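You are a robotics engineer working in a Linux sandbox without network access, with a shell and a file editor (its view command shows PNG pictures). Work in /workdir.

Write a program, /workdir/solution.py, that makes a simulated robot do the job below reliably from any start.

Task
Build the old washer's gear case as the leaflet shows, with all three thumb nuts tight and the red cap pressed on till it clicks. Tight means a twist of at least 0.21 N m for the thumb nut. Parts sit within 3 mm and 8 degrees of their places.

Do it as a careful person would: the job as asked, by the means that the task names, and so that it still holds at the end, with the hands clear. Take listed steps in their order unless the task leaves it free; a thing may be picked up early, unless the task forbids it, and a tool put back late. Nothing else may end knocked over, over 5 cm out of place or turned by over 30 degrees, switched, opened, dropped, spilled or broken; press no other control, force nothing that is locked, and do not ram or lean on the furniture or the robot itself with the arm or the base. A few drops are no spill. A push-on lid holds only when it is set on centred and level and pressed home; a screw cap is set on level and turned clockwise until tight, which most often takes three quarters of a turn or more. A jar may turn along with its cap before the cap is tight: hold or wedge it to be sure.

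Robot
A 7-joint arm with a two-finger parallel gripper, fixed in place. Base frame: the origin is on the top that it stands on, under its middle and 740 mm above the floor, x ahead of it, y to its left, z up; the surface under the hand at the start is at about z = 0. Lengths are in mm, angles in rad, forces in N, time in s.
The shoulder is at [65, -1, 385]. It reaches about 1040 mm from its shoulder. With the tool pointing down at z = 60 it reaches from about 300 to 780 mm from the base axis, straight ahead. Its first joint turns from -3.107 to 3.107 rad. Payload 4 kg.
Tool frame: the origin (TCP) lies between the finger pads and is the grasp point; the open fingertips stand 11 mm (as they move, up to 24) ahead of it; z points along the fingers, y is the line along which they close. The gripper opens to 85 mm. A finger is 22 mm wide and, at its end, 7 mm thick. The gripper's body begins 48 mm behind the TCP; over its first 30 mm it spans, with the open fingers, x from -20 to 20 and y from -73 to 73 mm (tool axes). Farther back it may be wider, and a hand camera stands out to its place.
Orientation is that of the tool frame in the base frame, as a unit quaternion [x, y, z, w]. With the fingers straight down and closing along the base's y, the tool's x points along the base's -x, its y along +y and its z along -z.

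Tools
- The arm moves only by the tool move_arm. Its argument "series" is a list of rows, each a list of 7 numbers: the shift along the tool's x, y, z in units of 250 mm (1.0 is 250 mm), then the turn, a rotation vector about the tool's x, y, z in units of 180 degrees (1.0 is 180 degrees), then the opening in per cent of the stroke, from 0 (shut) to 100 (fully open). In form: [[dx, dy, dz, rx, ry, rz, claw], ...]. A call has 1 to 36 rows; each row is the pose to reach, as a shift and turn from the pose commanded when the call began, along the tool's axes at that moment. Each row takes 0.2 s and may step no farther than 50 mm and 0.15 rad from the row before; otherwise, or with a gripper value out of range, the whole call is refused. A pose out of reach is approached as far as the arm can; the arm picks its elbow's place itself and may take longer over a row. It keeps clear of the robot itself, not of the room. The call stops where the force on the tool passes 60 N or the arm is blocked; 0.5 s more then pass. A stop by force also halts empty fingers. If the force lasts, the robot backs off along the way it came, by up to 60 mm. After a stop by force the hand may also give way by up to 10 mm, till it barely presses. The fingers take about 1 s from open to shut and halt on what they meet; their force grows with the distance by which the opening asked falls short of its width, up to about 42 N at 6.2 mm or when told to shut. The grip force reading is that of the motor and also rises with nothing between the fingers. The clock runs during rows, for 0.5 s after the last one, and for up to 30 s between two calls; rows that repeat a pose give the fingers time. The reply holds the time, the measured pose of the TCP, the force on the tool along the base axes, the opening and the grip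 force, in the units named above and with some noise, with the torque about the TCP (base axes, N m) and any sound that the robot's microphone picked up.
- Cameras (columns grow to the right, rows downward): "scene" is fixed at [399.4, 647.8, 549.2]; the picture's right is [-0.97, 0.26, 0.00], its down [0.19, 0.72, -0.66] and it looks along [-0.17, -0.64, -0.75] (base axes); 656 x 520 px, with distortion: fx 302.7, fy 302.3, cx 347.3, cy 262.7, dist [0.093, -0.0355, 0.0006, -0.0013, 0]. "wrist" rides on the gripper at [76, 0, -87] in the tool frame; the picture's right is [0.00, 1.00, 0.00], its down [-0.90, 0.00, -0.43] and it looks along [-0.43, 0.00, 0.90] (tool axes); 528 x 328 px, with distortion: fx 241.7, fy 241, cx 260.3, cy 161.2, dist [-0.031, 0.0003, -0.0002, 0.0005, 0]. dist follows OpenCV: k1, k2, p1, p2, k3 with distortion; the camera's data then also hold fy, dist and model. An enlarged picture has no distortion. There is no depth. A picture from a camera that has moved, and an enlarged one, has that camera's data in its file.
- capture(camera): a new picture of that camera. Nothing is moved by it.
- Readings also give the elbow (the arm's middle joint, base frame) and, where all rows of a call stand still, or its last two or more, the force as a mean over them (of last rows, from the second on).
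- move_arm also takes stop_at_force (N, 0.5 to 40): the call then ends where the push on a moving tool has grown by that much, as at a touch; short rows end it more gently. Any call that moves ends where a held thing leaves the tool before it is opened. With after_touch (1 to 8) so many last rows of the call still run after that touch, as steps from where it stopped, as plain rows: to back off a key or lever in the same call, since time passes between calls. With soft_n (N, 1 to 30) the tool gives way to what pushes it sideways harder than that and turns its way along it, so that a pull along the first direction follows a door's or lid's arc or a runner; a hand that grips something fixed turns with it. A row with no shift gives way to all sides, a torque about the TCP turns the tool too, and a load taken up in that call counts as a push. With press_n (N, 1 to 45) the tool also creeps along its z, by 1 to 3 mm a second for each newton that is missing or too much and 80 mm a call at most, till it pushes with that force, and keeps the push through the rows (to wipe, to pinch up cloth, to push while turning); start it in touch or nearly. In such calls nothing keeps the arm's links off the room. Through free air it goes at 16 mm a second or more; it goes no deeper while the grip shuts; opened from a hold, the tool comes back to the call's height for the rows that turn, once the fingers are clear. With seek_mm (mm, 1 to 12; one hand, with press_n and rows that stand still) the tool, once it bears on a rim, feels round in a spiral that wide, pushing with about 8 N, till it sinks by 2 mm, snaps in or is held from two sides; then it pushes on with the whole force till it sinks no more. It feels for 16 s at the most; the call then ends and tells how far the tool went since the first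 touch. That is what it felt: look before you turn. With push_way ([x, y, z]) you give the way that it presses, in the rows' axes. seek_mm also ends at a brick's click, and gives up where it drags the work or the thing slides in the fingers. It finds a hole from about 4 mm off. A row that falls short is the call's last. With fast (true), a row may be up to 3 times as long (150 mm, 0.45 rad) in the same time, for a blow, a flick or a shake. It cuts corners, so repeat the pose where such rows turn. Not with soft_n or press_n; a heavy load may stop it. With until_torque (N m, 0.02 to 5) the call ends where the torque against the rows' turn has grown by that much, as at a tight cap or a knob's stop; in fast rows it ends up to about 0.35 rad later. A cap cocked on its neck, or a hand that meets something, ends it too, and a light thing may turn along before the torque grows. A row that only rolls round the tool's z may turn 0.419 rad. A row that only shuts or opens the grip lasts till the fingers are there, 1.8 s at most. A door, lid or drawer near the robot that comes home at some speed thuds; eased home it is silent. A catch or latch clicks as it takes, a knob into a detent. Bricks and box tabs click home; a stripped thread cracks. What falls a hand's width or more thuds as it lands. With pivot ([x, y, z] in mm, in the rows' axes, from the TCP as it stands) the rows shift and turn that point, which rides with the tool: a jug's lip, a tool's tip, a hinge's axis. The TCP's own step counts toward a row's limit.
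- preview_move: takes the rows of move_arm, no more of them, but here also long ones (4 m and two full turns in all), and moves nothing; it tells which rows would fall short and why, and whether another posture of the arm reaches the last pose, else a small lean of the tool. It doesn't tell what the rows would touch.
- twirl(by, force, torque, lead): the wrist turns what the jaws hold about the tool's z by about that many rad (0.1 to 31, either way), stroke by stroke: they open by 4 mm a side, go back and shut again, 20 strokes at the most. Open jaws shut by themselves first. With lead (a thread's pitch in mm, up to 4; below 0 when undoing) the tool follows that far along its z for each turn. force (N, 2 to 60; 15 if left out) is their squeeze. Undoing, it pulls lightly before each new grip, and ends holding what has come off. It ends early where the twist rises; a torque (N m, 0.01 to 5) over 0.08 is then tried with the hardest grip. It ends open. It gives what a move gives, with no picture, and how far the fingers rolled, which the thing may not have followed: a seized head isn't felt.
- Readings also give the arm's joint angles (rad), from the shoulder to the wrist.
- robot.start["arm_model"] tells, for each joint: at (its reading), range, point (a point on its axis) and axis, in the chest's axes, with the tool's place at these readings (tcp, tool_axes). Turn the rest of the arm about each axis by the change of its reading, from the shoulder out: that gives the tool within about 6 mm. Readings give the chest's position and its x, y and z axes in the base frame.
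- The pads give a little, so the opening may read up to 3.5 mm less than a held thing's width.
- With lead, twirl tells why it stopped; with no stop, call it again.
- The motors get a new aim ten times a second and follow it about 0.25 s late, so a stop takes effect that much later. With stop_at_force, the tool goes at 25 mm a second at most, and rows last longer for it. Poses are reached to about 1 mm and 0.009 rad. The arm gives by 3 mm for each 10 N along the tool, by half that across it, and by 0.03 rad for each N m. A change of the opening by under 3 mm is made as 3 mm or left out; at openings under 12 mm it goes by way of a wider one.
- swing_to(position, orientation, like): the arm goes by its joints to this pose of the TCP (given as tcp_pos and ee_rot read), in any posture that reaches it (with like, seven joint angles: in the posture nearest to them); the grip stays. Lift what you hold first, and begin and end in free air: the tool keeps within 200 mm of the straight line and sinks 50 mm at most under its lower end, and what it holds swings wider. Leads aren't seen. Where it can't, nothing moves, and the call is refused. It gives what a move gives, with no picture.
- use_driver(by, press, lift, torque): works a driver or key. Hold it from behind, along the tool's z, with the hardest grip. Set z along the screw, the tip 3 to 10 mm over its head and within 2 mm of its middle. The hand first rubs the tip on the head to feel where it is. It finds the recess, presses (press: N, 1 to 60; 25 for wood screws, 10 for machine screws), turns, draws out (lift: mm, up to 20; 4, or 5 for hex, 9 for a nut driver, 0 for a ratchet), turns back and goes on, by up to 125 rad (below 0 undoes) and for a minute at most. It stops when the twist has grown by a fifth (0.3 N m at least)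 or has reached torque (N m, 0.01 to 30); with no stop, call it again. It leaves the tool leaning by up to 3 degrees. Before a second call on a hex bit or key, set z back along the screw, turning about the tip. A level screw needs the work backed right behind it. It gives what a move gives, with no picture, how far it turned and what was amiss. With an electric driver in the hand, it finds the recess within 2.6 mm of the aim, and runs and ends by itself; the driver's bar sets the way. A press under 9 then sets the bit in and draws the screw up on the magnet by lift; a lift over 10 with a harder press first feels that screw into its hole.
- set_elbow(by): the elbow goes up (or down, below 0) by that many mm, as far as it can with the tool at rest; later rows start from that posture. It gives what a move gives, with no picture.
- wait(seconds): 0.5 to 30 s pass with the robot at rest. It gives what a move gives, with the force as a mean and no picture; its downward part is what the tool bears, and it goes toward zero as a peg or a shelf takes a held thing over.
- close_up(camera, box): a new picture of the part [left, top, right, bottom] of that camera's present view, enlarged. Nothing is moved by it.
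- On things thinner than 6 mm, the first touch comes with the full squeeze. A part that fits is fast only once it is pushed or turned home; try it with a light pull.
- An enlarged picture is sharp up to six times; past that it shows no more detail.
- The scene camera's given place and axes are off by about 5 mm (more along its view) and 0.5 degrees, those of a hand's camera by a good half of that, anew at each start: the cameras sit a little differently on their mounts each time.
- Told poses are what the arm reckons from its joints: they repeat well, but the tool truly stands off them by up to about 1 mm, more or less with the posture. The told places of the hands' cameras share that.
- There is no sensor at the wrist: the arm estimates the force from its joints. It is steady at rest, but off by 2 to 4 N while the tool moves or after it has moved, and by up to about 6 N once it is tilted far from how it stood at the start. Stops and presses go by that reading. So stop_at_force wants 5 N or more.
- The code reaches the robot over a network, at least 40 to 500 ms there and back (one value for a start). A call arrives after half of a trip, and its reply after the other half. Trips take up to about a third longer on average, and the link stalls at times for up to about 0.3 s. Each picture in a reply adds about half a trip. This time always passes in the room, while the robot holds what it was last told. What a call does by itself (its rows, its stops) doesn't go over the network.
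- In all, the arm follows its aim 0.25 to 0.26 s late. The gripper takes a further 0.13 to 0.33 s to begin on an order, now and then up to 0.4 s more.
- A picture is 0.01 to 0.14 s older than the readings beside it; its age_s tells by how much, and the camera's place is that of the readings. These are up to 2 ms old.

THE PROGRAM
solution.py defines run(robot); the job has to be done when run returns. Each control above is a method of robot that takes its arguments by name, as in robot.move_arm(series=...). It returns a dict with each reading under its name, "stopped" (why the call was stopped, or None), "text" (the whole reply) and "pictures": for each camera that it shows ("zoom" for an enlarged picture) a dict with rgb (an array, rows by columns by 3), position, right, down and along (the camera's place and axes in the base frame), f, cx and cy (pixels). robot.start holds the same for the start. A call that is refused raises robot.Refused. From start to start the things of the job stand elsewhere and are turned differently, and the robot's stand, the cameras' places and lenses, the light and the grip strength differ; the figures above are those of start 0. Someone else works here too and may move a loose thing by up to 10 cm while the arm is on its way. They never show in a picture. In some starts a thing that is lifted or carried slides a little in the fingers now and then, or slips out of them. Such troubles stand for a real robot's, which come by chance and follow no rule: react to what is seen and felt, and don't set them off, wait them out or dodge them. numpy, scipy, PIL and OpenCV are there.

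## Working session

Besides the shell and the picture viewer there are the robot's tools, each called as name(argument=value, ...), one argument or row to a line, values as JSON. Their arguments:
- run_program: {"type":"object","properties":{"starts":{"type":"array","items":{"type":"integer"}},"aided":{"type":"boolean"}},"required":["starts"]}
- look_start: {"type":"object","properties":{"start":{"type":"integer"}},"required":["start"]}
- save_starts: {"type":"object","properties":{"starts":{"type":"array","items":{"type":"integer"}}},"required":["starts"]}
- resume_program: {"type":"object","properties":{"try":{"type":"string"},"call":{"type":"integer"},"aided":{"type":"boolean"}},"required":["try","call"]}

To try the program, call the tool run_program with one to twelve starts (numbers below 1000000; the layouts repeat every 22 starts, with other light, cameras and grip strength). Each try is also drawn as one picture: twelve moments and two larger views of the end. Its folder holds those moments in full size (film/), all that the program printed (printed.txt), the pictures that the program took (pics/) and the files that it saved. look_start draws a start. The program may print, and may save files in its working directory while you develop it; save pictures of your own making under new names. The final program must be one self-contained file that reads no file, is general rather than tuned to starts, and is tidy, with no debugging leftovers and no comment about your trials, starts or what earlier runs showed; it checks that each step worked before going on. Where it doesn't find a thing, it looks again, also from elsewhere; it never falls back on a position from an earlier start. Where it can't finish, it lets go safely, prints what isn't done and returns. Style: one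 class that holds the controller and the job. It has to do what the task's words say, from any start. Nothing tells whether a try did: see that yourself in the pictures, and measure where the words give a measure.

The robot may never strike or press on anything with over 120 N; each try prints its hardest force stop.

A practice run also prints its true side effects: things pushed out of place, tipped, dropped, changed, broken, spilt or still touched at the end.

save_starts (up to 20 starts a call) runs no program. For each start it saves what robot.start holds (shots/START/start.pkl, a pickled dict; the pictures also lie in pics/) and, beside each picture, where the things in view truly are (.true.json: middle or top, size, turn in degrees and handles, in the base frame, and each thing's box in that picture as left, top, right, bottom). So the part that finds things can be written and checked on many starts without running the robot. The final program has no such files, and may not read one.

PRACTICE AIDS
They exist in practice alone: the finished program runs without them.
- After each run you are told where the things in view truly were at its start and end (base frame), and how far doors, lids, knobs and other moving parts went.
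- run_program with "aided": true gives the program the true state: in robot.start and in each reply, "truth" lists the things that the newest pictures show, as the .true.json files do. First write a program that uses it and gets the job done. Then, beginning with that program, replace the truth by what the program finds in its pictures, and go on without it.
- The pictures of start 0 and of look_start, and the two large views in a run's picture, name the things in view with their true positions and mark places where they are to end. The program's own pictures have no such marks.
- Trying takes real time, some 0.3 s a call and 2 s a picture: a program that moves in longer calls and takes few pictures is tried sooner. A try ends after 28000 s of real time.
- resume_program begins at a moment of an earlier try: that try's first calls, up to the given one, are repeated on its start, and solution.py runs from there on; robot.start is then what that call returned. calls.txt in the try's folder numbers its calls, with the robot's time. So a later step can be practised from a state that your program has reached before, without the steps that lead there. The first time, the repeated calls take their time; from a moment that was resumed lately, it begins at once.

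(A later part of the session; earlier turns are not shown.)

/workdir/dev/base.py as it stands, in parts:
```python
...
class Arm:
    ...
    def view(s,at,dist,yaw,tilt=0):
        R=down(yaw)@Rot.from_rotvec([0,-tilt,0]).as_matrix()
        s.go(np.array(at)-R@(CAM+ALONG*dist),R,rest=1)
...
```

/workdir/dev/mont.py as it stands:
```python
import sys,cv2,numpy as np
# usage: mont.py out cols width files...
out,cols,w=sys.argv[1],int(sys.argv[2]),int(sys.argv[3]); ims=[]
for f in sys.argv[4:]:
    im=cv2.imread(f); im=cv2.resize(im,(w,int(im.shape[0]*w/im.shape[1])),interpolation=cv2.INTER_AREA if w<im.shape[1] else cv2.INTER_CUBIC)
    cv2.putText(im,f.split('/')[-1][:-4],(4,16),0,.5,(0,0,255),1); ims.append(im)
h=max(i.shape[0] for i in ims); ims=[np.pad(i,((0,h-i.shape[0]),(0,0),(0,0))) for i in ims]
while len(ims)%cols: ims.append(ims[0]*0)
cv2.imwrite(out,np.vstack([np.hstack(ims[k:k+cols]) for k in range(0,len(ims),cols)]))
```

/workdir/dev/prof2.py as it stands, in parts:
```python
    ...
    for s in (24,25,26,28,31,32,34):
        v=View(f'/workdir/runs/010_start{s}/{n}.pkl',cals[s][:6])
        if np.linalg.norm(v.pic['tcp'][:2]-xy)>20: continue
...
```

```bash
mkdir -p /workdir/dev && cd /workdir && cat > dev/main.py <<'E'
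"""Assemble the washer's gear case as its leaflet shows.

Every part is a turned shape with a known half section.  The program finds the parts by
fitting the edges of those shapes to the wrist camera's pictures, measures each part again
in the hand beside the pin that it goes on, feels it home and checks it in a last picture.
Lengths are in mm, angles in rad; a pose is a 4 x 4 matrix in the robot's base frame, and a
part's own frame has its origin in the middle of its foot and z up its axis.
"""
from collections import namedtuple
from types import SimpleNamespace

import cv2
import numpy as np
from scipy.ndimage import maximum_filter
from scipy.optimize import least_squares
from scipy.spatial.transform import Rotation

# Colours as (log red/green, log blue/green, tolerance).
GREY, RED, BLUE = (0, 0, .15), (.85, -.05, .4), (-.5, .45, .35)
BRASS, GREEN = (.45, -1.1, .7), (-.3, -.2, .17)

# section: corners (radius, height, how crisp that edge looks); width and depth: of the grip.
Kind = namedtuple('Kind', 'section colour width depth', defaults=(GREY, 0, 0))
KINDS = {
    'bearing': Kind([(6.2, 0, 0), (13, 0, 0), (13, 9.3, .5), (12.4, 10, 1), (7.2, 10, 1),
                     (6.2, 9, .5)], GREY, 26, 8),
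    'bush': Kind([(4.2, 0, 0), (10, 0, .3), (10, 9.3, .5), (9.4, 10, .5), (7, 10, .3),
                  (7, 34.8, .5), (6, 36, 1), (4.2, 36, 1)], BRASS, 14, 18),
    'planet': Kind([(7.2, 0, 0), (16.2, 0, .2), (16.2, 16, .2), (11, 16, 0), (11, 25.3, .5),
                    (10.5, 26, 1), (7.2, 26, 1)], (.02, -.1, .2), 22, 8.5),
    'sun': Kind([(0, 0, 0), (14.5, 0, .2), (14.5, 16, .3), (6, 16, .3), (6, 83.4, 1),
                 (4.6, 85, 1), (0, 85, 0)], GREY, 12, 28),
    'ring': Kind([(48.5, 0, 0), (58, 0, .3), (58, 37, .5), (56.9, 38, 1), (49.8, 38, 1),
                  (48.5, 36.7, 0)], GREY, 10.4, 6.5),
    'cover': Kind([(6.2, 0, 0), (60, 0, 0), (60, 4, .3), (59, 5, 1), (19, 5, .3), (19, 20, .5),
                   (18, 21, 1), (6.2, 21, 1)], GREY, 38, 11),
    'nut': Kind([(4.6, 0, 0), (14.1, 0, .2), (14.1, 15, .3), (13.4, 16, 1), (4.6, 16, 1)],
                GREY, 28, 11),
    'seal': Kind([(6.1, 0, 0), (15, 0, .3), (15, 9, 1), (14, 10, .5), (7.1, 10, .5),
                  (6.1, 9, 1)], BLUE, 30, 8),
    'pulley': Kind([(6.2, 0, 0), (28, 0, .3), (28, 15.4, .5), (27.5, 16, 1), (7.4, 16, 1),
                    (6.2, 15, .5)], GREY, 56, 13),
    'cap': Kind([(0, 0, 0), (11, 0, 0), (11, .8, .5), (11, 14, 1), (9, 16, 1), (0, 16, 0)],
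                RED, 22, 12),
    'base': Kind([(0, 0, 0), (82, 0, .3), (82, 13, .5), (80.9, 14, 1), (62.5, 14, 0),
                  (62.5, 18, .5), (58.5, 18, .5), (58.5, 14, .5), (0, 14, 0)]),
    'post': Kind([(0, 0, 0), (6, 0, 0), (6, 19.8, .4), (4.85, 21, 1), (0, 21, 0)]),
    'pin': Kind([(0, 0, 0), (4, 0, 0), (4, 34, .4), (3.08, 35, 1), (0, 35, 0)]),
    'stud': Kind([(0, 0, 0), (4, 0, 0), (4, 59, .4), (3.08, 60, 1), (0, 60, 0)]),
}
PLATE = 14                   # height of the base's plate, on which post, pins and studs stand
PIN_CIRCLE, STUD_CIRCLE = 31.5, 71
EAR_RIMS, EAR_TOP = (4.9, 12.4), 5
RING_WALL = 53.25            # radius of the middle of the ring gear's wall
CAMERA = np.array([76., 0, -87])
STROKE = 85
UP = np.array([0., 0, 1])


def frame(origin=(0, 0, 0), turn=(0, 0, 0)):
    """The pose with this origin, turned by this rotation vector."""
    pose = np.eye(4)
    pose[:3, :3], pose[:3, 3] = Rotation.from_rotvec(turn).as_matrix(), origin
    return pose


def apply(pose, points):
    return np.asarray(points, float) @ pose[:3, :3].T + pose[:3, 3]


def turned(pose, turn, about):
    """The pose after a turn about a point of the base frame."""
    return frame(about, turn) @ frame(-np.asarray(about)) @ pose


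def level(angle):
    """Level unit vectors at these compass angles."""
    return np.stack([np.cos(angle), np.sin(angle), 0 * angle], -1)


def spaced(count, start=0.):
    return start + np.arange(count) * 2 * np.pi / count


def square(span, step):
    """Level shifts on a square grid."""
    ticks = np.arange(-round(span / step), round(span / step) + 1) * step
    return np.stack(np.meshgrid(ticks, ticks, [0.], indexing='ij'), -1)[:, :, 0]


def height(name):
    return max(corner[1] for corner in KINDS[name].section)


def radius(name):
    return STUD_CIRCLE + 13 if name == 'cover' else max(c[0] for c in KINDS[name].section)


def top(name, pose):
    return apply(pose, UP * height(name))


def fingertip(gap):
    """How far the fingertips stand ahead of the TCP at this opening."""
    return np.sqrt(57.5 ** 2 - (gap / 2 - 5.7) ** 2) - 33


def chroma(rgb):
    logs = np.log(rgb.astype(np.float32) + 8)
    return logs[..., ::2] - logs[..., 1:2]


def is_colour(chromas, colour):
    return np.linalg.norm(chromas - colour[:2], axis=-1) < colour[2]


def sample(image, pixels):
    """The image at these pixels (complex: column + i row), for a 2-D array of them."""
    return cv2.remap(image, pixels.real.astype(np.float32), pixels.imag.astype(np.float32),
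                     cv2.INTER_LINEAR)


class Builder:
    # ------------------------------------------------------------------ seeing

    def make_view(self, picture, tool, gap):
        """A picture with its camera's pose and a map of its edges' directions."""
        smooth = cv2.GaussianBlur(np.log(picture['rgb'].astype(np.float32) + 30), (0, 0), .8)
        slopes = [cv2.Sobel(smooth, cv2.CV_32F, *order, scale=.125) for order in ((1, 0), (0, 1))]
        tensor = ((slopes[0] + 1j * slopes[1]) ** 2).sum(2)
        power = np.abs(tensor).astype(np.float32)
        rows, columns = np.indices(power.shape)
        here, across = columns + 1j * rows, np.exp(.5j * np.angle(tensor))
        ridge = (power >= sample(power, here + across)) & (power > sample(power, here - across))
        noise = 12 * np.median(power) + 1e-5
        edges = ridge * tensor / (power + noise)
        told = frame(picture['position'])
        left, _, right = np.linalg.svd(np.c_[picture['right'], picture['down'], picture['along']])
        told[:3, :3] = left @ right
        return SimpleNamespace(
            told=told, camera=told @ self.mount, f=picture['f'], tool=tool, gap=gap,
            centre=picture['cx'] + 1j * picture['cy'], slopes=slopes, noise=noise, blurred={},
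            edges=np.dstack([edges.real, edges.imag]).astype(np.float32),
            chroma=chroma(cv2.GaussianBlur(picture['rgb'], (0, 0), .8)))

    @staticmethod
    def project(view, points):
        local = (points - view.camera[:3, 3]) @ view.camera[:3, :3]
        return view.centre + view.f * (local[..., 0] + 1j * local[..., 1]) / local[..., 2]

    def in_sight(self, view, name, pose, points):
        """Which of a part's own points are hidden neither by itself nor by the fingers."""
        body = np.zeros((900, 900), np.uint8)
        corners = np.array(KINDS[name].section)[:, :2] * 10
        cv2.fillPoly(body, [corners.round().astype(np.int32) + (0, 20)], 1)
        body = cv2.erode(body, np.ones((5, 5)))
        rays = apply(np.linalg.inv(pose), view.camera[:3, 3]) - points
        rays /= np.linalg.norm(rays, axis=1, keepdims=True)
        way = points[:, None] + rays[:, None] * np.geomspace(.5, 90, 40)[:, None]
        cells = np.stack([way[..., 2] * 10 + 20, np.hypot(way[..., 0], way[..., 1]) * 10])
        hidden = body[tuple(cells.round().clip(0, 899).astype(int))] > 0
        x, y, z = apply(np.linalg.inv(view.tool) @ pose, way).transpose(2, 0, 1)
        behind, aside = fingertip(view.gap) - z, abs(y) - view.gap / 2
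        hidden |= (abs(x) < 12) & (behind > -1) & (aside > -.3) & (aside < 9 + .7 * behind)
        pixels = self.project(view, apply(pose, points))
        rows, columns = view.edges.shape[:2]
        return (~hidden.any(1) & (abs(pixels.real - columns / 2) < columns / 2 - 3)
                & (abs(pixels.imag - rows / 2) < rows / 2 - 3))

    def outline(self, view, name, pose):
        """Points, directions and weights of the edges that a part shows, in its own frame."""
        section = KINDS[name].section
        rims = [(UP * z, r, weight) for r, z, weight in section if weight]
        if name == 'cover':
            rims += [(ear * STUD_CIRCLE + UP * EAR_TOP, r, 1)
                     for ear in level(spaced(3)) for r in EAR_RIMS]
        pieces = []
        for middle, r, weight in rims:
            angles = spaced(int(np.clip(4 * r, 28, 90)))
            pieces.append(np.c_[middle + r * level(angles), level(angles + np.pi / 2),
                                np.full(len(angles), weight)])
        eye = apply(np.linalg.inv(pose), view.camera[:3, 3])
        for (r, low, _), (r_above, high, _) in zip(section, section[1:]):
            if r == r_above and high > low + 12 and np.hypot(*eye[:2]) > 2 * r:
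                grazing = np.arccos(r / np.hypot(*eye[:2])) * np.array([-1, 1])
                pieces += [np.r_[r * side + UP * z, UP, .5][None]
                           for side in level(np.arctan2(eye[1], eye[0]) + grazing)
                           for z in np.linspace(low + 2, high - 2, 12)]
        edge = np.vstack(pieces)
        edge = edge[self.in_sight(view, name, pose, edge[:, :3])]
        return edge[:, :3], edge[:, 3:6], edge[:, 6]

    def normals(self, view, pose, points, directions):
        along = (self.project(view, apply(pose, points + .1 * directions))
                 - self.project(view, apply(pose, points)))
        return 1j * along / abs(along)

    def match(self, view, pose, outline, shifts, blur):
        """How well the picture's edges follow the outline (about 0 to 1) at each shift."""
        points, directions, weights = outline
        if not len(points):
            return np.zeros(len(shifts))
        blur = round(max(blur, 1.) * 4) / 4
        if blur not in view.blurred:
            view.blurred[blur] = cv2.GaussianBlur(view.edges, (0, 0), blur) * blur * 2.5
        wanted = self.normals(view, pose, points, directions) ** 2
        scores = []
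        for some in np.array_split(shifts, len(shifts) // 2000 + 1):
            seen = sample(view.blurred[blur], self.project(view, apply(pose, points) + some[:, None]))
            agree = (seen[..., 0] * wanted.real + seen[..., 1] * wanted.imag).clip(-.5, 1)
            scores.append(agree @ weights / max(weights.sum(), 20))
        return np.concatenate(scores)

    def fit(self, view, name, guesses, span, rise=0., axes=()):
        """The pose that best explains the picture near one of the guesses, and its score.

        It may lie `span` to the side and `rise` higher or lower, and may turn about `axes`.
        """
        eye, pose = view.camera[:3, 3], guesses[0]
        ray = top(name, pose) - eye
        distance, ray = np.linalg.norm(ray), ray / ray[2]
        scale, step, reach = view.f / distance, max(span / 7, .1), rise
        while True:
            lift = step * distance / max(radius(name), height(name) / 3) * .6
            lifts = np.arange(-int(reach / lift + .5), int(reach / lift + .5) + 1) * lift
            shifts = (square(span, step).reshape(-1, 1, 3) + lifts[:, None] * ray).reshape(-1, 3)
            scores = np.array([self.match(view, guess, self.outline(view, name, guess), shifts,
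                                          .6 * step * scale) for guess in guesses])
            best, shift = np.unravel_index(scores.argmax(), scores.shape)
            pose = frame(shifts[shift]) @ guesses[best]
            if step * scale < 1.2:
                break
            guesses, span, step, reach = [pose], 1.5 * step, step / 3, min(rise, 1.5 * lift)
        pose = self.polish(view, name, pose, [ray * rise], axes)
        return pose, self.match(view, pose, self.outline(view, name, pose), np.zeros((1, 3)), 1)[0]

    def polish(self, view, name, pose, slides, axes):
        """Move the outline onto the nearest edges, to a fraction of a pixel."""
        points, directions, weights = self.outline(view, name, pose)
        if len(points) < 10:
            return pose
        slides = np.vstack([np.eye(3)[:2] * 10, slides])
        turns = np.reshape(axes, (-1, 3))
        pivot, ticks = top(name, pose), np.arange(-3, 3.1, .5)

        def moved(x):
            return frame(x[:3] @ slides) @ turned(pose, x[3:] @ turns, pivot)

        x = np.zeros(3 + len(turns))
        for _ in range(3):
            across = self.normals(view, moved(x), points, directions)[:, None]
            start = self.project(view, apply(moved(x), points))
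            line = start[:, None] + across * ticks
            slope = (sample(view.slopes[0], line) * across.real[..., None]
                     + sample(view.slopes[1], line) * across.imag[..., None])
            power = (slope ** 2).sum(2)
            peaks = (power[:, 1:-1] >= power[:, :-2]) & (power[:, 1:-1] > power[:, 2:])
            peak = (peaks * power[:, 1:-1] * np.exp(-.4 * ticks[1:-1] ** 2)).argmax(1) + 1
            before, at, after = (np.sqrt(power[np.arange(len(peak)), peak + k]) for k in (-1, 0, 1))
            fraction = (.5 * (before - after) / np.minimum(before - 2 * at + after, -1e-9)).clip(-1, 1)
            found = start + across[:, 0] * (ticks[peak] + .5 * fraction)
            trust = np.sqrt(weights * peaks.any(1) * at ** 2 / (at ** 2 + view.noise))

            def misses(x):
                off = (self.project(view, apply(moved(x), points)) - found) / across[:, 0]
                return np.r_[trust * off.real, x]

            x = least_squares(misses, x, loss='cauchy', f_scale=.5, max_nfev=8).x
        return moved(x)

    def tint(self, view, name, pose):
        """The share of a part's visible surface that has the part's colour."""
        corners = np.array(KINDS[name].section)[:, :2]
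        faces = [(a + b) / 2 for a, b in zip(corners, corners[1:]) if np.linalg.norm(a - b) > 1.5]
        points = np.vstack([r * level(spaced(24)) + UP * z for r, z in faces])
        points = points[self.in_sight(view, name, pose, points)]
        if not len(points):
            return 0.
        chromas = sample(view.chroma, self.project(view, apply(pose, points))[None])
        return is_colour(chromas, KINDS[name].colour).mean()

    def candidates(self, view, name, spot, span, count):
        """Where upright parts of this kind may stand round the spot, as (score, pose)."""
        pose, shifts = frame(spot), square(span, 2.5)
        points, directions, weights = self.outline(view, name, pose)
        crisp = np.flatnonzero(weights == 1)[::2]
        blur = 1.5 * view.f / np.linalg.norm(spot - view.camera[:3, 3])
        scores = self.match(view, pose, (points[crisp], directions[crisp], weights[crisp]),
                            shifts.reshape(-1, 3), blur).reshape(shifts.shape[:2])
        peaks = np.argwhere((scores == maximum_filter(scores, 5)) & (scores > .2))
        guesses = [frame(spot + shifts[tuple(peak)])
                   for peak in sorted(peaks, key=lambda peak: -scores[tuple(peak)])[:4 * count]]
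        guesses = [guess for guess in guesses if self.tint(view, name, guess) > .3][:count]
        found = [self.fit(view, name, [guess], 3) for guess in guesses]
        return [(score, pose) for pose, score in found]
E
cat > dev/t1.py <<'E'
import sys,time,pickle; sys.path.insert(0,'/workdir/dev')
from main import *
TR={'bearing':[(478,472),(528,472)],'bush':[(485+55*k,415) for k in range(4)],'planet':[(29+62*k,465) for k in range(4)],'sun':[(485,340)],'ring':[(615,298)],'cover':[(160,315)],'nut':[(585+50*k,472) for k in range(3)],'seal':[(25,270)],'pulley':[(28,345)],'cap':[(490,265)],'base':[(350,345)]}
cals=pickle.load(open('/workdir/dev/cals.pk','rb'))
def load(b,f):
    p=pickle.load(open(f,'rb')); T=np.eye(4); T[:3,:3]=p['R']; T[:3,3]=p['tcp']; return b.make_view(p,T,p['gap'])
if __name__=='__main__':
  b=Builder.__new__(Builder); b.mount=np.eye(4); good={n:[] for n in TR}; bad={n:[] for n in TR}; t0=time.time()
  for s in list(cals)[:6]:
    for k,x in enumerate((110,350,590)):
        v=load(b,f'/workdir/runs/010_start{s}/sv{k}.pkl')
        for n in TR:
            for sc,p in b.candidates(v,n,np.array([x,380,8.]),170,6 if radius(n)<20 else 2):
                d=min(np.linalg.norm(p[:2,3]-q) for q in TR[n]); (good if d<10 else bad)[n].append((round(float(sc),2),round(float(b.tint(v,n,p)),2),*p[:2,3].round().astype(int).tolist()))
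  print(time.time()-t0)
  for n in TR: print(n,len(good[n]),len(TR[n])*6,sorted(good[n])[:3],'mintint',min(g[1] for g in good[n]),'\n     BAD',sorted(bad[n])[::-1][:4])
E
python dev/t1.py
```

```text
23.149272203445435
bearing 21 12 [(0.34, 0.51, 524, 474), (0.34, 0.59, 523, 470), (0.35, 0.35, 522, 470)] mintint 0.35 
     BAD [(0.61, 1.0, 207, 466), (0.59, 1.0, 207, 467), (0.57, 1.0, 220, 463), (0.57, 1.0, 211, 463)]
bush 30 24 [(0.21, 0.59, 641, 419), (0.28, 0.51, 494, 416), (0.3, 0.34, 493, 420)] mintint 0.3 
     BAD [(0.27, 0.51, 497, 419), (0.25, 0.58, 470, 420), (0.25, 0.43, 494, 421), (0.24, 0.54, 494, 421)]
planet 29 24 [(0.4, 1.0, 150, 466), (0.43, 0.99, 218, 467), (0.45, 1.0, 214, 467)] mintint 0.99 
     BAD [(0.51, 0.36, 496, 273), (0.38, 0.46, 540, 418), (0.38, 0.46, 514, 472), (0.36, 0.4, 514, 469)]
sun 12 6 [(0.57, 0.84, 486, 342), (0.6, 0.77, 485, 341), (0.61, 0.77, 486, 340)] mintint 0.75 
     BAD [(0.52, 0.73, 94, 466), (0.52, 0.73, 93, 466), (0.49, 0.7, 93, 463), (0.48, 0.69, 93, 466)]
ring 7 6 [(0.28, 0.82, 615, 308), (0.52, 0.94, 615, 298), (0.56, 0.98, 615, 301)] mintint 0.82 
     BAD [(0.53, 1.0, 347, 357), (0.52, 1.0, 349, 355), (0.5, 1.0, 349, 356), (0.5, 1.0, 348, 355)]
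cover 6 6 [(0.4, 0.87, 158, 315), (0.4, 0.87, 161, 316), (0.4, 0.92, 160, 316)] mintint 0.87 
     BAD [(0.25, 1.0, 348, 343), (0.25, 1.0, 347, 345), (0.23, 1.0, 351, 342), (0.22, 1.0, 349, 344)]
nut 18 18 [(0.48, 0.72, 684, 474), (0.56, 0.77, 633, 473), (0.62, 0.67, 684, 472)] mintint 0.67 
     BAD [(0.56, 0.72, 528, 473), (0.54, 0.67, 475, 473), (0.53, 0.69, 477, 473), (0.52, 0.75, 488, 341)]
seal 6 6 [(0.73, 1.0, 22, 266), (0.73, 1.0, 24, 268), (0.77, 1.0, 22, 268)] mintint 1.0 
     BAD []
pulley 6 6 [(0.76, 1.0, 30, 345), (0.77, 1.0, 26, 347), (0.77, 1.0, 28, 343)] mintint 1.0 
     BAD [(0.27, 0.81, 41, 356), (0.23, 1.0, 316, 343), (0.23, 1.0, 316, 341), (0.23, 0.59, 211, 465)]
cap 12 6 [(0.67, 0.84, 490, 265), (0.68, 0.8, 489, 269), (0.7, 0.84, 488, 265)] mintint 0.77 
     BAD []
base 6 6 [(0.59, 0.95, 350, 345), (0.62, 0.93, 348, 344), (0.62, 0.97, 350, 347)] mintint 0.93 
     BAD [(0.22, 0.87, 351, 322), (0.21, 0.8, 364, 361), (0.21, 0.79, 363, 365), (0.19, 0.8, 335, 365)]
```

```bash
cd /workdir && python - <<'E'
s=open('dev/main.py').read()
a=s.index('# Colours as'); b=s.index('# section: corners')
s=s[:a]+'''# Colours as the least and the most of (log red/green, log blue/green, log relative brightness).
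GREY = (-.15, -.15, -9), (.17, .15, 9)
DARK = (-.15, -.15, -9), (.2, .15, .25)
LIGHT = (-.15, -.25, .1), (.17, .15, 9)
RED = (.45, -.4, -9), (9, .3, 9)
BLUE = (-9, .2, -9), (-.1, 9, 9)
BRASS = (0, -9, -9), (.9, -.5, 9)
GREEN = (-.6, -.45, -9), (-.12, -.05, 9)

'''+s[b:]
s=s.replace("(6.2, 9, .5)], GREY, 26, 8)","(6.2, 9, .5)], LIGHT, 26, 8)").replace("(.02, -.1, .2), 22","LIGHT, 22").replace("GREY, 10.4","DARK, 10.4").replace("GREY, 28, 11","DARK, 28, 11")
a=s.index('def chroma'); b=s.index('def sample')
s=s[:a]+'''def hues(rgb):
    """A picture in the terms in which the colours above are given."""
    logs = np.log(cv2.GaussianBlur(rgb, (0, 0), .8).astype(np.float32) + 8)
    brightness = logs.max(2) - np.median(logs.max(2))
    return np.dstack([logs[..., ::2] - logs[..., 1:2], brightness])


def is_colour(values, colour):
    return ((values > colour[0]) & (values < colour[1])).all(-1)


'''+s[b:]
s=s.replace("chroma=chroma(cv2.GaussianBlur(picture['rgb'], (0, 0), .8)))","hues=hues(picture['rgb']))")
a=s.index('    def tint('); b=s.index('    def candidates')
s=s[:a]+'''    def tint(self, view, name, pose):
        """The shares of a part's surface, and of a rim round it, that show the part's colour."""
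        corners, spokes = np.array(KINDS[name].section)[:, :2], level(spaced(24))
        eye = apply(np.linalg.inv(pose), view.camera[:3, 3])
        points, areas = [], []
        for (r, z), (dr, dz) in zip((corners[1:] + corners[:-1]) / 2, np.diff(corners, axis=0)):
            points.append(r * spokes + UP * z)
            areas.append(r * ((dz * spokes - dr * UP) @ eye).clip(0))
        points, areas = np.vstack(points), np.concatenate(areas)
        areas = areas * self.in_sight(view, name, pose, points)
        body = np.vstack([(r + 2.5) * spokes + UP * z for r, z in corners])
        body = self.project(view, apply(pose, body))
        rim = body[cv2.convexHull(np.c_[body.real, body.imag].astype(np.float32),
                                  returnPoints=False).ravel()]
        inside, outside = (is_colour(sample(view.hues, pixels[None])[0], KINDS[name].colour)
                           for pixels in (self.project(view, apply(pose, points)), rim))
        return inside @ areas / (areas.sum() + 1e-6), outside.mean()

'''+s[b:]
s=s.replace("self.tint(view, name, guess) > .3]","self.tint(view, name, guess)[0] > .3]")
open('dev/main.py','w').write(s)
s=open('dev/t1.py').read()
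s=s.replace("(round(float(sc),2),round(float(b.tint(v,n,p)),2),","(round(float(sc*(1+np.subtract(*b.tint(v,n,p)))/2),2),round(float(sc),2),*np.round(b.tint(v,n,p),2).tolist(),").replace("(good if d<10 else bad)[n]","(good if d<6 else bad if d>radius(n)+8 else {n:[]})[n]").replace("list(cals)[:6]","cals").replace("*6,","*12,").replace("'mintint',min(g[1] for g in good[n]),","'med',np.median([g[0] for g in good[n]]),").replace("[::-1][:4]","[::-1][:3]")
open('dev/t1.py','w').write(s)
E
python dev/t1.py
```

```text
45.40144324302673
bearing 27 24 [(0.6, 0.63, 0.89, 0.0, 482, 473), (0.61, 0.66, 0.94, 0.08, 478, 473), (0.62, 0.62, 1.0, 0.0, 526, 474)] med 0.69 
     BAD [(0.42, 0.52, 0.82, 0.23, 159, 250), (0.41, 0.55, 0.73, 0.23, 220, 356), (0.4, 0.61, 0.96, 0.65, 207, 466)]
bush 59 48 [(0.45, 0.62, 0.46, 0.0, 539, 415), (0.47, 0.64, 0.47, 0.0, 539, 416), (0.48, 0.65, 0.49, 0.0, 484, 415)] med 0.63 
     BAD []
planet 54 48 [(0.27, 0.43, 0.58, 0.31, 218, 467), (0.4, 0.4, 0.99, 0.0, 150, 466), (0.4, 0.45, 0.86, 0.08, 218, 466)] med 0.5 
     BAD [(0.27, 0.34, 0.58, 0.0, 531, 471), (0.27, 0.34, 0.56, 0.0, 529, 468), (0.25, 0.35, 0.42, 0.0, 472, 471)]
sun 24 12 [(0.41, 0.58, 0.95, 0.54, 489, 340), (0.45, 0.61, 0.49, 0.0, 486, 340), (0.45, 0.62, 0.45, 0.0, 484, 337)] med 0.495 
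     BAD [(0.36, 0.52, 0.96, 0.58, 94, 466), (0.36, 0.52, 0.94, 0.54, 93, 466), (0.36, 0.5, 0.88, 0.46, 92, 463)]
ring 12 12 [(0.4, 0.57, 0.78, 0.38, 618, 298), (0.43, 0.53, 0.83, 0.19, 613, 300), (0.44, 0.61, 0.64, 0.19, 613, 295)] med 0.5 
     BAD [(0.28, 0.48, 1.0, 0.81, 351, 354), (0.27, 0.54, 1.0, 1.0, 348, 357), (0.27, 0.49, 1.0, 0.88, 349, 353)]
cover 12 12 [(0.31, 0.37, 1.0, 0.35, 163, 316), (0.33, 0.35, 0.97, 0.12, 157, 318), (0.37, 0.39, 0.97, 0.12, 158, 311)] med 0.38 
     BAD [(0.13, 0.25, 1.0, 1.0, 347, 345), (0.12, 0.25, 1.0, 1.0, 348, 343), (0.11, 0.23, 1.0, 1.0, 351, 342)]
nut 35 36 [(0.43, 0.48, 0.81, 0.0, 684, 474), (0.47, 0.52, 0.82, 0.0, 686, 477), (0.54, 0.56, 0.92, 0.0, 633, 473)] med 0.71 
     BAD [(0.36, 0.49, 0.76, 0.31, 217, 357), (0.34, 0.47, 0.74, 0.31, 218, 359), (0.34, 0.44, 0.94, 0.39, 158, 255)]
seal 10 12 [(0.73, 0.73, 1.0, 0.0, 22, 266), (0.73, 0.73, 1.0, 0.0, 24, 268), (0.74, 0.74, 0.99, 0.0, 25, 266)] med 0.765 
     BAD []
pulley 12 12 [(0.72, 0.72, 1.0, 0.0, 27, 347), (0.76, 0.76, 0.99, 0.0, 26, 342), (0.76, 0.76, 1.0, 0.0, 30, 345)] med 0.775 
     BAD [(0.16, 0.23, 0.4, 0.0, 211, 465), (0.16, 0.22, 0.43, 0.0, 210, 462), (0.15, 0.22, 0.41, 0.0, 220, 466)]
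cap 23 12 [(0.62, 0.63, 0.97, 0.0, 495, 264), (0.63, 0.66, 0.92, 0.0, 489, 261), (0.65, 0.66, 0.95, 0.0, 492, 265)] med 0.68 
     BAD []
base 12 12 [(0.46, 0.58, 1.0, 0.42, 353, 345), (0.49, 0.5, 0.96, 0.04, 346, 347), (0.57, 0.59, 0.98, 0.04, 350, 345)] med 0.605 
     BAD [(0.11, 0.2, 0.37, 0.27, 634, 292), (0.1, 0.17, 0.52, 0.35, 638, 287), (0.09, 0.17, 0.3, 0.27, 594, 286)]
```

```bash
cd /workdir && python - <<'E'
s=open('dev/main.py').read()
s=s.replace("""[(7.2, 0, 0), (16.2, 0, .2), (16.2, 16, .2), (11, 16, 0), (11, 25.3, .5),
                    (10.5, 26, 1), (7.2, 26, 1)]""","""[(7.2, 0, 0), (16.2, 0, .2), (16.2, 16, .3), (11, 16, 0), (11, 25.3, .3),
                    (10.5, 26, .6), (7.2, 26, 1)]""")
open('dev/main.py','w').write(s)
E
cat > dev/t2.py <<'E'
from t1 import *
b=Builder.__new__(Builder); rng=np.random.default_rng(0)
H={'bearing':(478,472,15),'nut':(635,472,8),'bush':(540,415,8),'ring':(615,298,8),'sun':(485,340,8),'cap':(490,265,8),'planet':(153,465,8),'cover':(160,315,8),'pulley':(28,345,8),'seal':(25,270,15)}
np.set_printoptions(suppress=True,precision=2,linewidth=200)
for n,q in H.items():
  for axes in ((),[(.15,0,0),(0,.15,0)]):
    o=[]; t0=time.time()
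    for s in (24,25,26,28,31,32,34):
        c=cals[s]; b.mount=frame(c[:3],c[3:6]); v=load(b,f'/workdir/runs/010_start{s}/{n}.pkl')
        g=np.array(q)+rng.uniform(-5,5,3)
        G=[frame(g,UP*a) for a in (np.arange(0,2.1,.1) if n=='cover' else [0])]
        p,sc=b.fit(v,n,G,9,10,list(axes)+([UP*.3] if n=='cover' else []))
        o.append([*(top(n,p)-UP*height(n)-q-[*c[6:8],0]),*np.degrees(p[:2,2]),sc,np.subtract(*b.tint(v,n,p))])
    o=np.array(o); print(n.ljust(8),'mean',o.mean(0),'sd',o.std(0),'min',o[:,5:].min(0),round((time.time()-t0)/7,2))
E
cd dev; python t2.py
```

```text
bearing  mean [0.18 0.13 0.17 0.   0.   0.79 0.81] sd [0.12 0.21 0.16 0.   0.   0.04 0.05] min [0.72 0.76] 0.08
bearing  mean [ 0.19  0.18  0.25 -0.   -0.15  0.79  0.82] sd [0.11 0.19 0.21 0.14 0.16 0.04 0.04] min [0.72 0.76] 0.08
nut      mean [0.12 0.2  0.45 0.   0.   0.56 0.75] sd [0.21 0.26 0.59 0.   0.   0.1  0.03] min [0.41 0.71] 0.08
nut      mean [ 0.1   0.41  0.87 -0.2  -0.74  0.57  0.74] sd [0.21 0.28 0.55 0.39 0.44 0.1  0.03] min [0.43 0.7 ] 0.08
bush     mean [ 0.13 -0.34 -0.57  0.    0.    0.79  0.89] sd [0.11 0.24 0.54 0.   0.   0.04 0.04] min [0.75 0.8 ] 0.09
bush     mean [ 0.14 -0.29 -0.49  0.03  0.05  0.79  0.89] sd [0.12 0.25 0.56 0.08 0.09 0.04 0.04] min [0.76 0.8 ] 0.08
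ring     mean [-0.04  0.22  0.16  0.    0.    0.63  0.88] sd [0.12 0.13 0.29 0.   0.   0.03 0.11] min [0.6  0.72] 0.1
ring     mean [-0.01  0.22  0.16  0.16 -0.01  0.63  0.89] sd [0.12 0.13 0.28 0.05 0.08 0.03 0.12] min [0.6  0.72] 0.12
sun      mean [0.1  0.17 0.29 0.   0.   0.49 0.81] sd [0.1  0.73 1.36 0.   0.   0.03 0.06] min [0.44 0.68] 0.09
sun      mean [ 0.11  0.17  0.3  -0.01 -0.02  0.49  0.8 ] sd [0.1  0.72 1.3  0.2  0.09 0.03 0.06] min [0.45 0.69] 0.09
cap      mean [0.16 0.19 0.13 0.   0.   0.77 0.95] sd [0.11 0.15 0.17 0.   0.   0.04 0.01] min [0.71 0.92] 0.09
cap      mean [ 0.17  0.22  0.21  0.08 -0.31  0.77  0.95] sd [0.11 0.15 0.19 0.11 0.14 0.04 0.01] min [0.72 0.92] 0.09
planet   mean [0.17 0.26 0.68 0.   0.   0.48 0.67] sd [0.09 0.21 0.3  0.   0.   0.02 0.09] min [0.44 0.53] 0.09
planet   mean [ 0.16  0.38  0.88 -0.2  -0.47  0.48  0.67] sd [0.09 0.31 0.33 0.27 0.52 0.02 0.08] min [0.44 0.54] 0.08
cover    mean [ 0.01  0.03 -0.08  0.    0.    0.71  0.75] sd [0.12 0.23 0.17 0.   0.   0.06 0.02] min [0.58 0.72] 2.21
cover    mean [ 0.01  0.08 -0.11  0.01  0.12  0.71  0.75] sd [0.12 0.23 0.21 0.1  0.14 0.08 0.04] min [0.54 0.72] 1.89
pulley   mean [0.12 0.05 0.26 0.   0.   0.74 0.99] sd [0.2  0.23 0.2  0.   0.   0.04 0.01] min [0.65 0.96] 0.1
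pulley   mean [ 0.12 -0.02  0.09  0.01  0.27  0.74  0.99] sd [0.2  0.24 0.16 0.1  0.11 0.04 0.02] min [0.65 0.96] 0.11
seal     mean [0.17 0.16 0.8  0.   0.   0.6  0.87] sd [0.12 0.23 0.23 0.   0.   0.02 0.19] min [0.56 0.4 ] 0.08
seal     mean [0.18 0.15 0.79 0.05 0.04 0.6  0.87] sd [0.12 0.22 0.25 0.14 0.19 0.02 0.18] min [0.56 0.43] 0.08
```

```bash
cd /workdir/dev && cat > t3.py <<'E'
from t1 import *
import glob,re
b=Builder.__new__(Builder); b.mount=np.eye(4)
np.set_printoptions(suppress=True,precision=2,linewidth=200)
D={'bearing':8,'bush':18,'planet':8.5,'sun':28,'cover':11,'nut':13,'seal':8,'pulley':14,'cap':12}
for n in D:
    o=[]
    for f in sorted(glob.glob(f'/workdir/runs/00[68]_start*/{n}*_over.pkl')):
        v=load(b,f); 
        if abs(v.gap-KINDS[n].width)>3: continue
        g=frame(v.tool[:3,3]+UP*(-fingertip(v.gap)+D[n]-height(n)),UP*np.pi/6)
        p,sc=b.fit(v,n,[turned(g,v.tool[:3,1]*a,v.tool[:3,3]) for a in (-.1,0,.1)],7,8,[v.tool[:3,1]*.1])
        h=np.linalg.inv(v.tool)@p
        o.append([*(top(n,h)-top(n,np.linalg.inv(v.tool)@g)),np.degrees(h[0,2]),sc,int(re.search(r'start(\d)',f)[1])])
    o=np.array(o); print(n,len(o),'score',o[:,4].min().round(2),o[:,4].mean().round(2),'tilt',o[:,3].mean().round(1),o[:,3].std().round(1),'start0',o[o[:,5]==0][:4,:3].round(1).tolist(),'start1',o[o[:,5]==1][:4,:3].round(1).tolist(),'start3',o[o[:,5]==3][:2,:3].round(1).tolist())
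E
python t3.py
```

```text
bearing 11 score 0.54 0.65 tilt 1.7 1.7 start0 [[0.5, -1.0, -2.5], [0.8, -1.2, -1.3]] start1 [[-4.6, -0.3, 2.6], [-2.8, 0.1, 4.7], [-3.1, -0.0, 2.2]] start3 [[2.8, 0.2, 0.3], [2.7, -0.2, 2.1]]
bush 14 score 0.64 0.72 tilt -0.1 0.2 start0 [[-0.3, -1.0, -2.8], [-1.2, -1.1, -2.0], [-1.2, -1.1, -1.3], [-1.2, -0.8, -1.6]] start1 [[-4.2, 0.1, 1.3], [-4.3, 0.0, 2.5], [-4.2, -0.1, 2.8]] start3 [[2.6, -0.2, 0.3], [1.9, -0.3, 1.1]]
planet 15 score 0.47 0.59 tilt 1.8 1.5 start0 [[-0.7, -1.1, -0.8], [0.6, -1.2, -2.1], [0.7, -1.2, -1.9]] start1 [[-5.9, 0.1, 7.0], [-4.4, -0.1, 3.4], [-6.1, -0.1, 5.9], [-5.5, -0.3, 4.3]] start3 [[0.8, -0.1, 2.5], [2.0, -0.3, 0.6]]
sun 7 score 0.34 0.43 tilt -0.1 1.9 start0 [[1.3, -1.1, -2.9]] start1 [[-4.5, -0.3, 3.7], [-6.2, -0.2, 3.1]] start3 [[1.3, 0.3, 0.9], [2.6, 0.2, -1.0]]
cover 4 score 0.54 0.6 tilt 0.0 0.2 start0 [] start1 [] start3 [[3.0, -0.6, -0.3]]
nut 2 score 0.53 0.55 tilt 2.0 0.7 start0 [] start1 [] start3 []
seal 2 score 0.49 0.51 tilt -0.1 0.3 start0 [] start1 [] start3 [[3.0, 0.1, 0.6]]
pulley 2 score 0.77 0.79 tilt 0.3 0.1 start0 [] start1 [] start3 [[2.8, 0.1, 0.8]]
cap 2 score 0.61 0.62 tilt -0.4 0.4 start0 [] start1 [] start3 [[-2.5, -0.3, 0.4]]
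```

```bash
cd /workdir/dev && cat >> t1.py <<'E'
def overlay(b,v,rgb,n,p,k=2,text=''):
    im=cv2.resize(rgb[:,:,::-1],None,fx=k,fy=k,interpolation=cv2.INTER_CUBIC); P,_,w=b.outline(v,n,p)
    for u,ww in zip(b.project(v,apply(p,P)),w): cv2.circle(im,(int((u.real+.5)*k*16-8),int((u.imag+.5)*k*16-8)),16,(0,0,255) if ww==1 else (255,0,255),-1,cv2.LINE_AA,4)
    cv2.putText(im,text,(4,im.shape[0]-8),0,.3*k+.1,(0,255,255),1); return im
E
cat > t4.py <<'E'
from t1 import *
b=Builder.__new__(Builder); b.mount=np.eye(4); ims=[]
for f,n,d in [('006_start1/planet0_over','planet',8.5),('006_start1/planet1_over','planet',8.5),('006_start1/planet1_held','planet',8.5),('006_start0/bearing1_over','bearing',8),('006_start1/sun_over','sun',28),('008_start4/nut_over','nut',13)]:
    f=f'/workdir/runs/{f}.pkl'; v=load(b,f); g=frame(v.tool[:3,3]+UP*(-fingertip(v.gap)+d-height(n)))
    p,sc=b.fit(v,n,[turned(g,v.tool[:3,1]*a,v.tool[:3,3]) for a in (-.1,0,.1)],7,8,[v.tool[:3,1]*.1]); h=np.linalg.inv(v.tool)@p
    ims.append(overlay(b,v,pickle.load(open(f,'rb'))['rgb'],n,p,2,f'{top(n,h).round(1)} {np.degrees(h[0,2]):.1f} {sc:.2f}')[:,200:850])
cv2.imwrite('/tmp/m.png',np.vstack([np.hstack(ims[:3]),np.hstack(ims[3:])]))
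E
python t4.py
```

```text
(no output)
```

View /tmp/m.png

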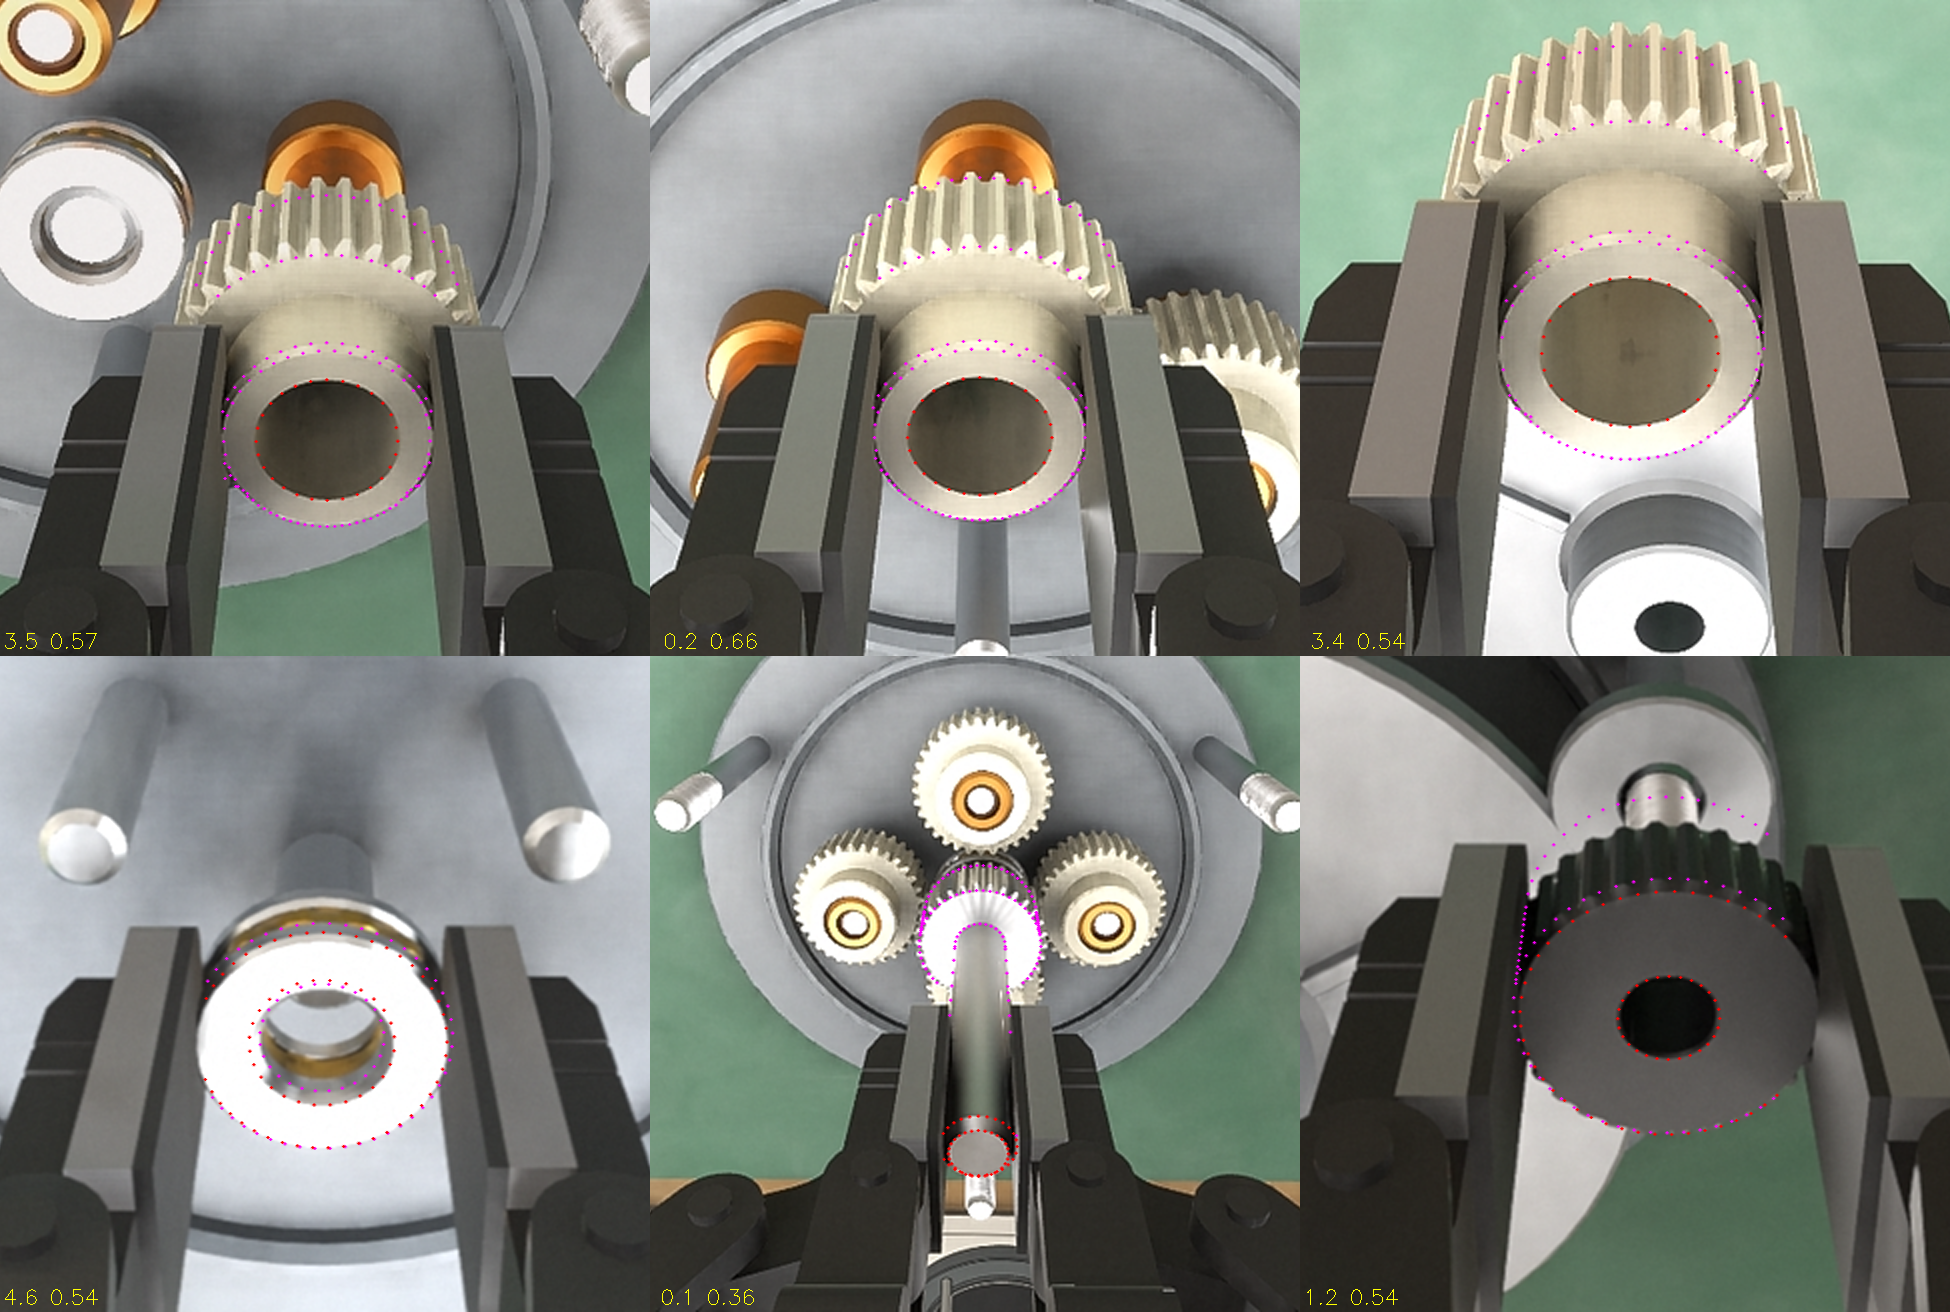

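```bash
cd /workdir/dev && python - <<'E'
s=open('main.py').read()
s=s.replace("(16.2, 0, .2), (16.2, 16, .3)","(16.8, 0, .2), (16.2, 16, .3)").replace("[(4.6, 0, 0), (14.1, 0, .2), (14.1, 15, .3),","[(4.6, 0, 0), (14.1, 0, 0), (14.1, 15, .2),")
open('main.py','w').write(s)
E
sed -i 's/for a in (-.1,0,.1)\],7,8,\[v.tool\[:3,1\]\*.1\])/for a in (0,)],7,8,[v.tool[:3,1]*.1]*T)/; s/^b=Builder/T=int(sys.argv[1]); b=Builder/' t3.py; python t3.py 0 | head -4; python t3.py 1 | head -4; python mont.py /tmp/m.png 3 528 ../runs/008_start4/nut_{held,on,tw3}.png ../runs/005_start0/nut1.png ../runs/008_start3/ring_{held,over}.png
```

```text
bearing 11 score 0.59 0.7 tilt 0.1 0.1 start0 [[0.4, -0.9, -3.1], [0.3, -1.2, -1.4]] start1 [[-4.5, -0.3, 2.6], [-3.5, -0.1, 5.2], [-3.8, -0.1, 2.3]] start3 [[2.9, 0.2, 0.1], [2.9, -0.2, 1.9]]
bush 14 score 0.64 0.72 tilt 0.0 0.1 start0 [[0.1, -1.0, -3.3], [-0.7, -1.1, -2.5], [-0.9, -1.1, -1.7], [-0.9, -0.8, -2.0]] start1 [[-4.2, 0.1, 1.3], [-4.4, 0.0, 2.7], [-4.3, -0.1, 2.9]] start3 [[2.6, -0.2, 0.2], [2.0, -0.3, 1.0]]
planet 15 score 0.56 0.63 tilt 0.0 0.1 start0 [[-0.2, -1.1, -1.3], [0.7, -1.2, -2.1], [0.5, -1.2, -1.7]] start1 [[-4.0, 0.1, 4.5], [-4.1, -0.1, 2.9], [-4.4, -0.1, 3.7], [-5.1, -0.2, 3.7]] start3 [[2.5, -0.0, 0.1], [2.1, -0.3, 0.5]]
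sun 7 score 0.32 0.43 tilt -0.0 0.1 start0 [[1.9, -1.1, -3.5]] start1 [[-4.1, -0.3, 3.2], [-3.3, -0.2, 0.0]] start3 [[2.8, 0.3, -0.7], [2.4, 0.2, -0.7]]
bearing 11 score 0.59 0.7 tilt 0.3 0.2 start0 [[0.1, -0.9, -2.6], [0.0, -1.2, -1.0]] start1 [[-4.6, -0.3, 2.7], [-3.4, -0.1, 5.1], [-4.0, -0.1, 2.6]] start3 [[2.8, 0.2, 0.3], [2.7, -0.2, 2.1]]
bush 14 score 0.64 0.72 tilt -0.1 0.2 start0 [[-0.3, -1.0, -2.8], [-1.2, -1.1, -1.9], [-1.2, -1.1, -1.3], [-1.2, -0.8, -1.6]] start1 [[-4.2, 0.1, 1.3], [-4.3, 0.0, 2.5], [-4.2, -0.1, 2.8]] start3 [[2.6, -0.2, 0.3], [1.9, -0.3, 1.1]]
planet 15 score 0.56 0.63 tilt 0.2 0.2 start0 [[-0.2, -1.1, -1.5], [0.7, -1.2, -2.1], [0.5, -1.2, -1.7]] start1 [[-4.0, 0.1, 4.5], [-4.1, -0.1, 2.9], [-4.5, -0.1, 3.8], [-5.2, -0.2, 3.9]] start3 [[2.5, -0.0, 0.2], [2.0, -0.3, 0.6]]
sun 7 score 0.34 0.45 tilt -0.6 0.7 start0 [[1.4, -1.1, -3.0]] start1 [[-4.6, -0.3, 3.7], [-3.6, -0.2, 0.4]] start3 [[1.3, 0.3, 0.9], [2.6, 0.2, -1.1]]
```

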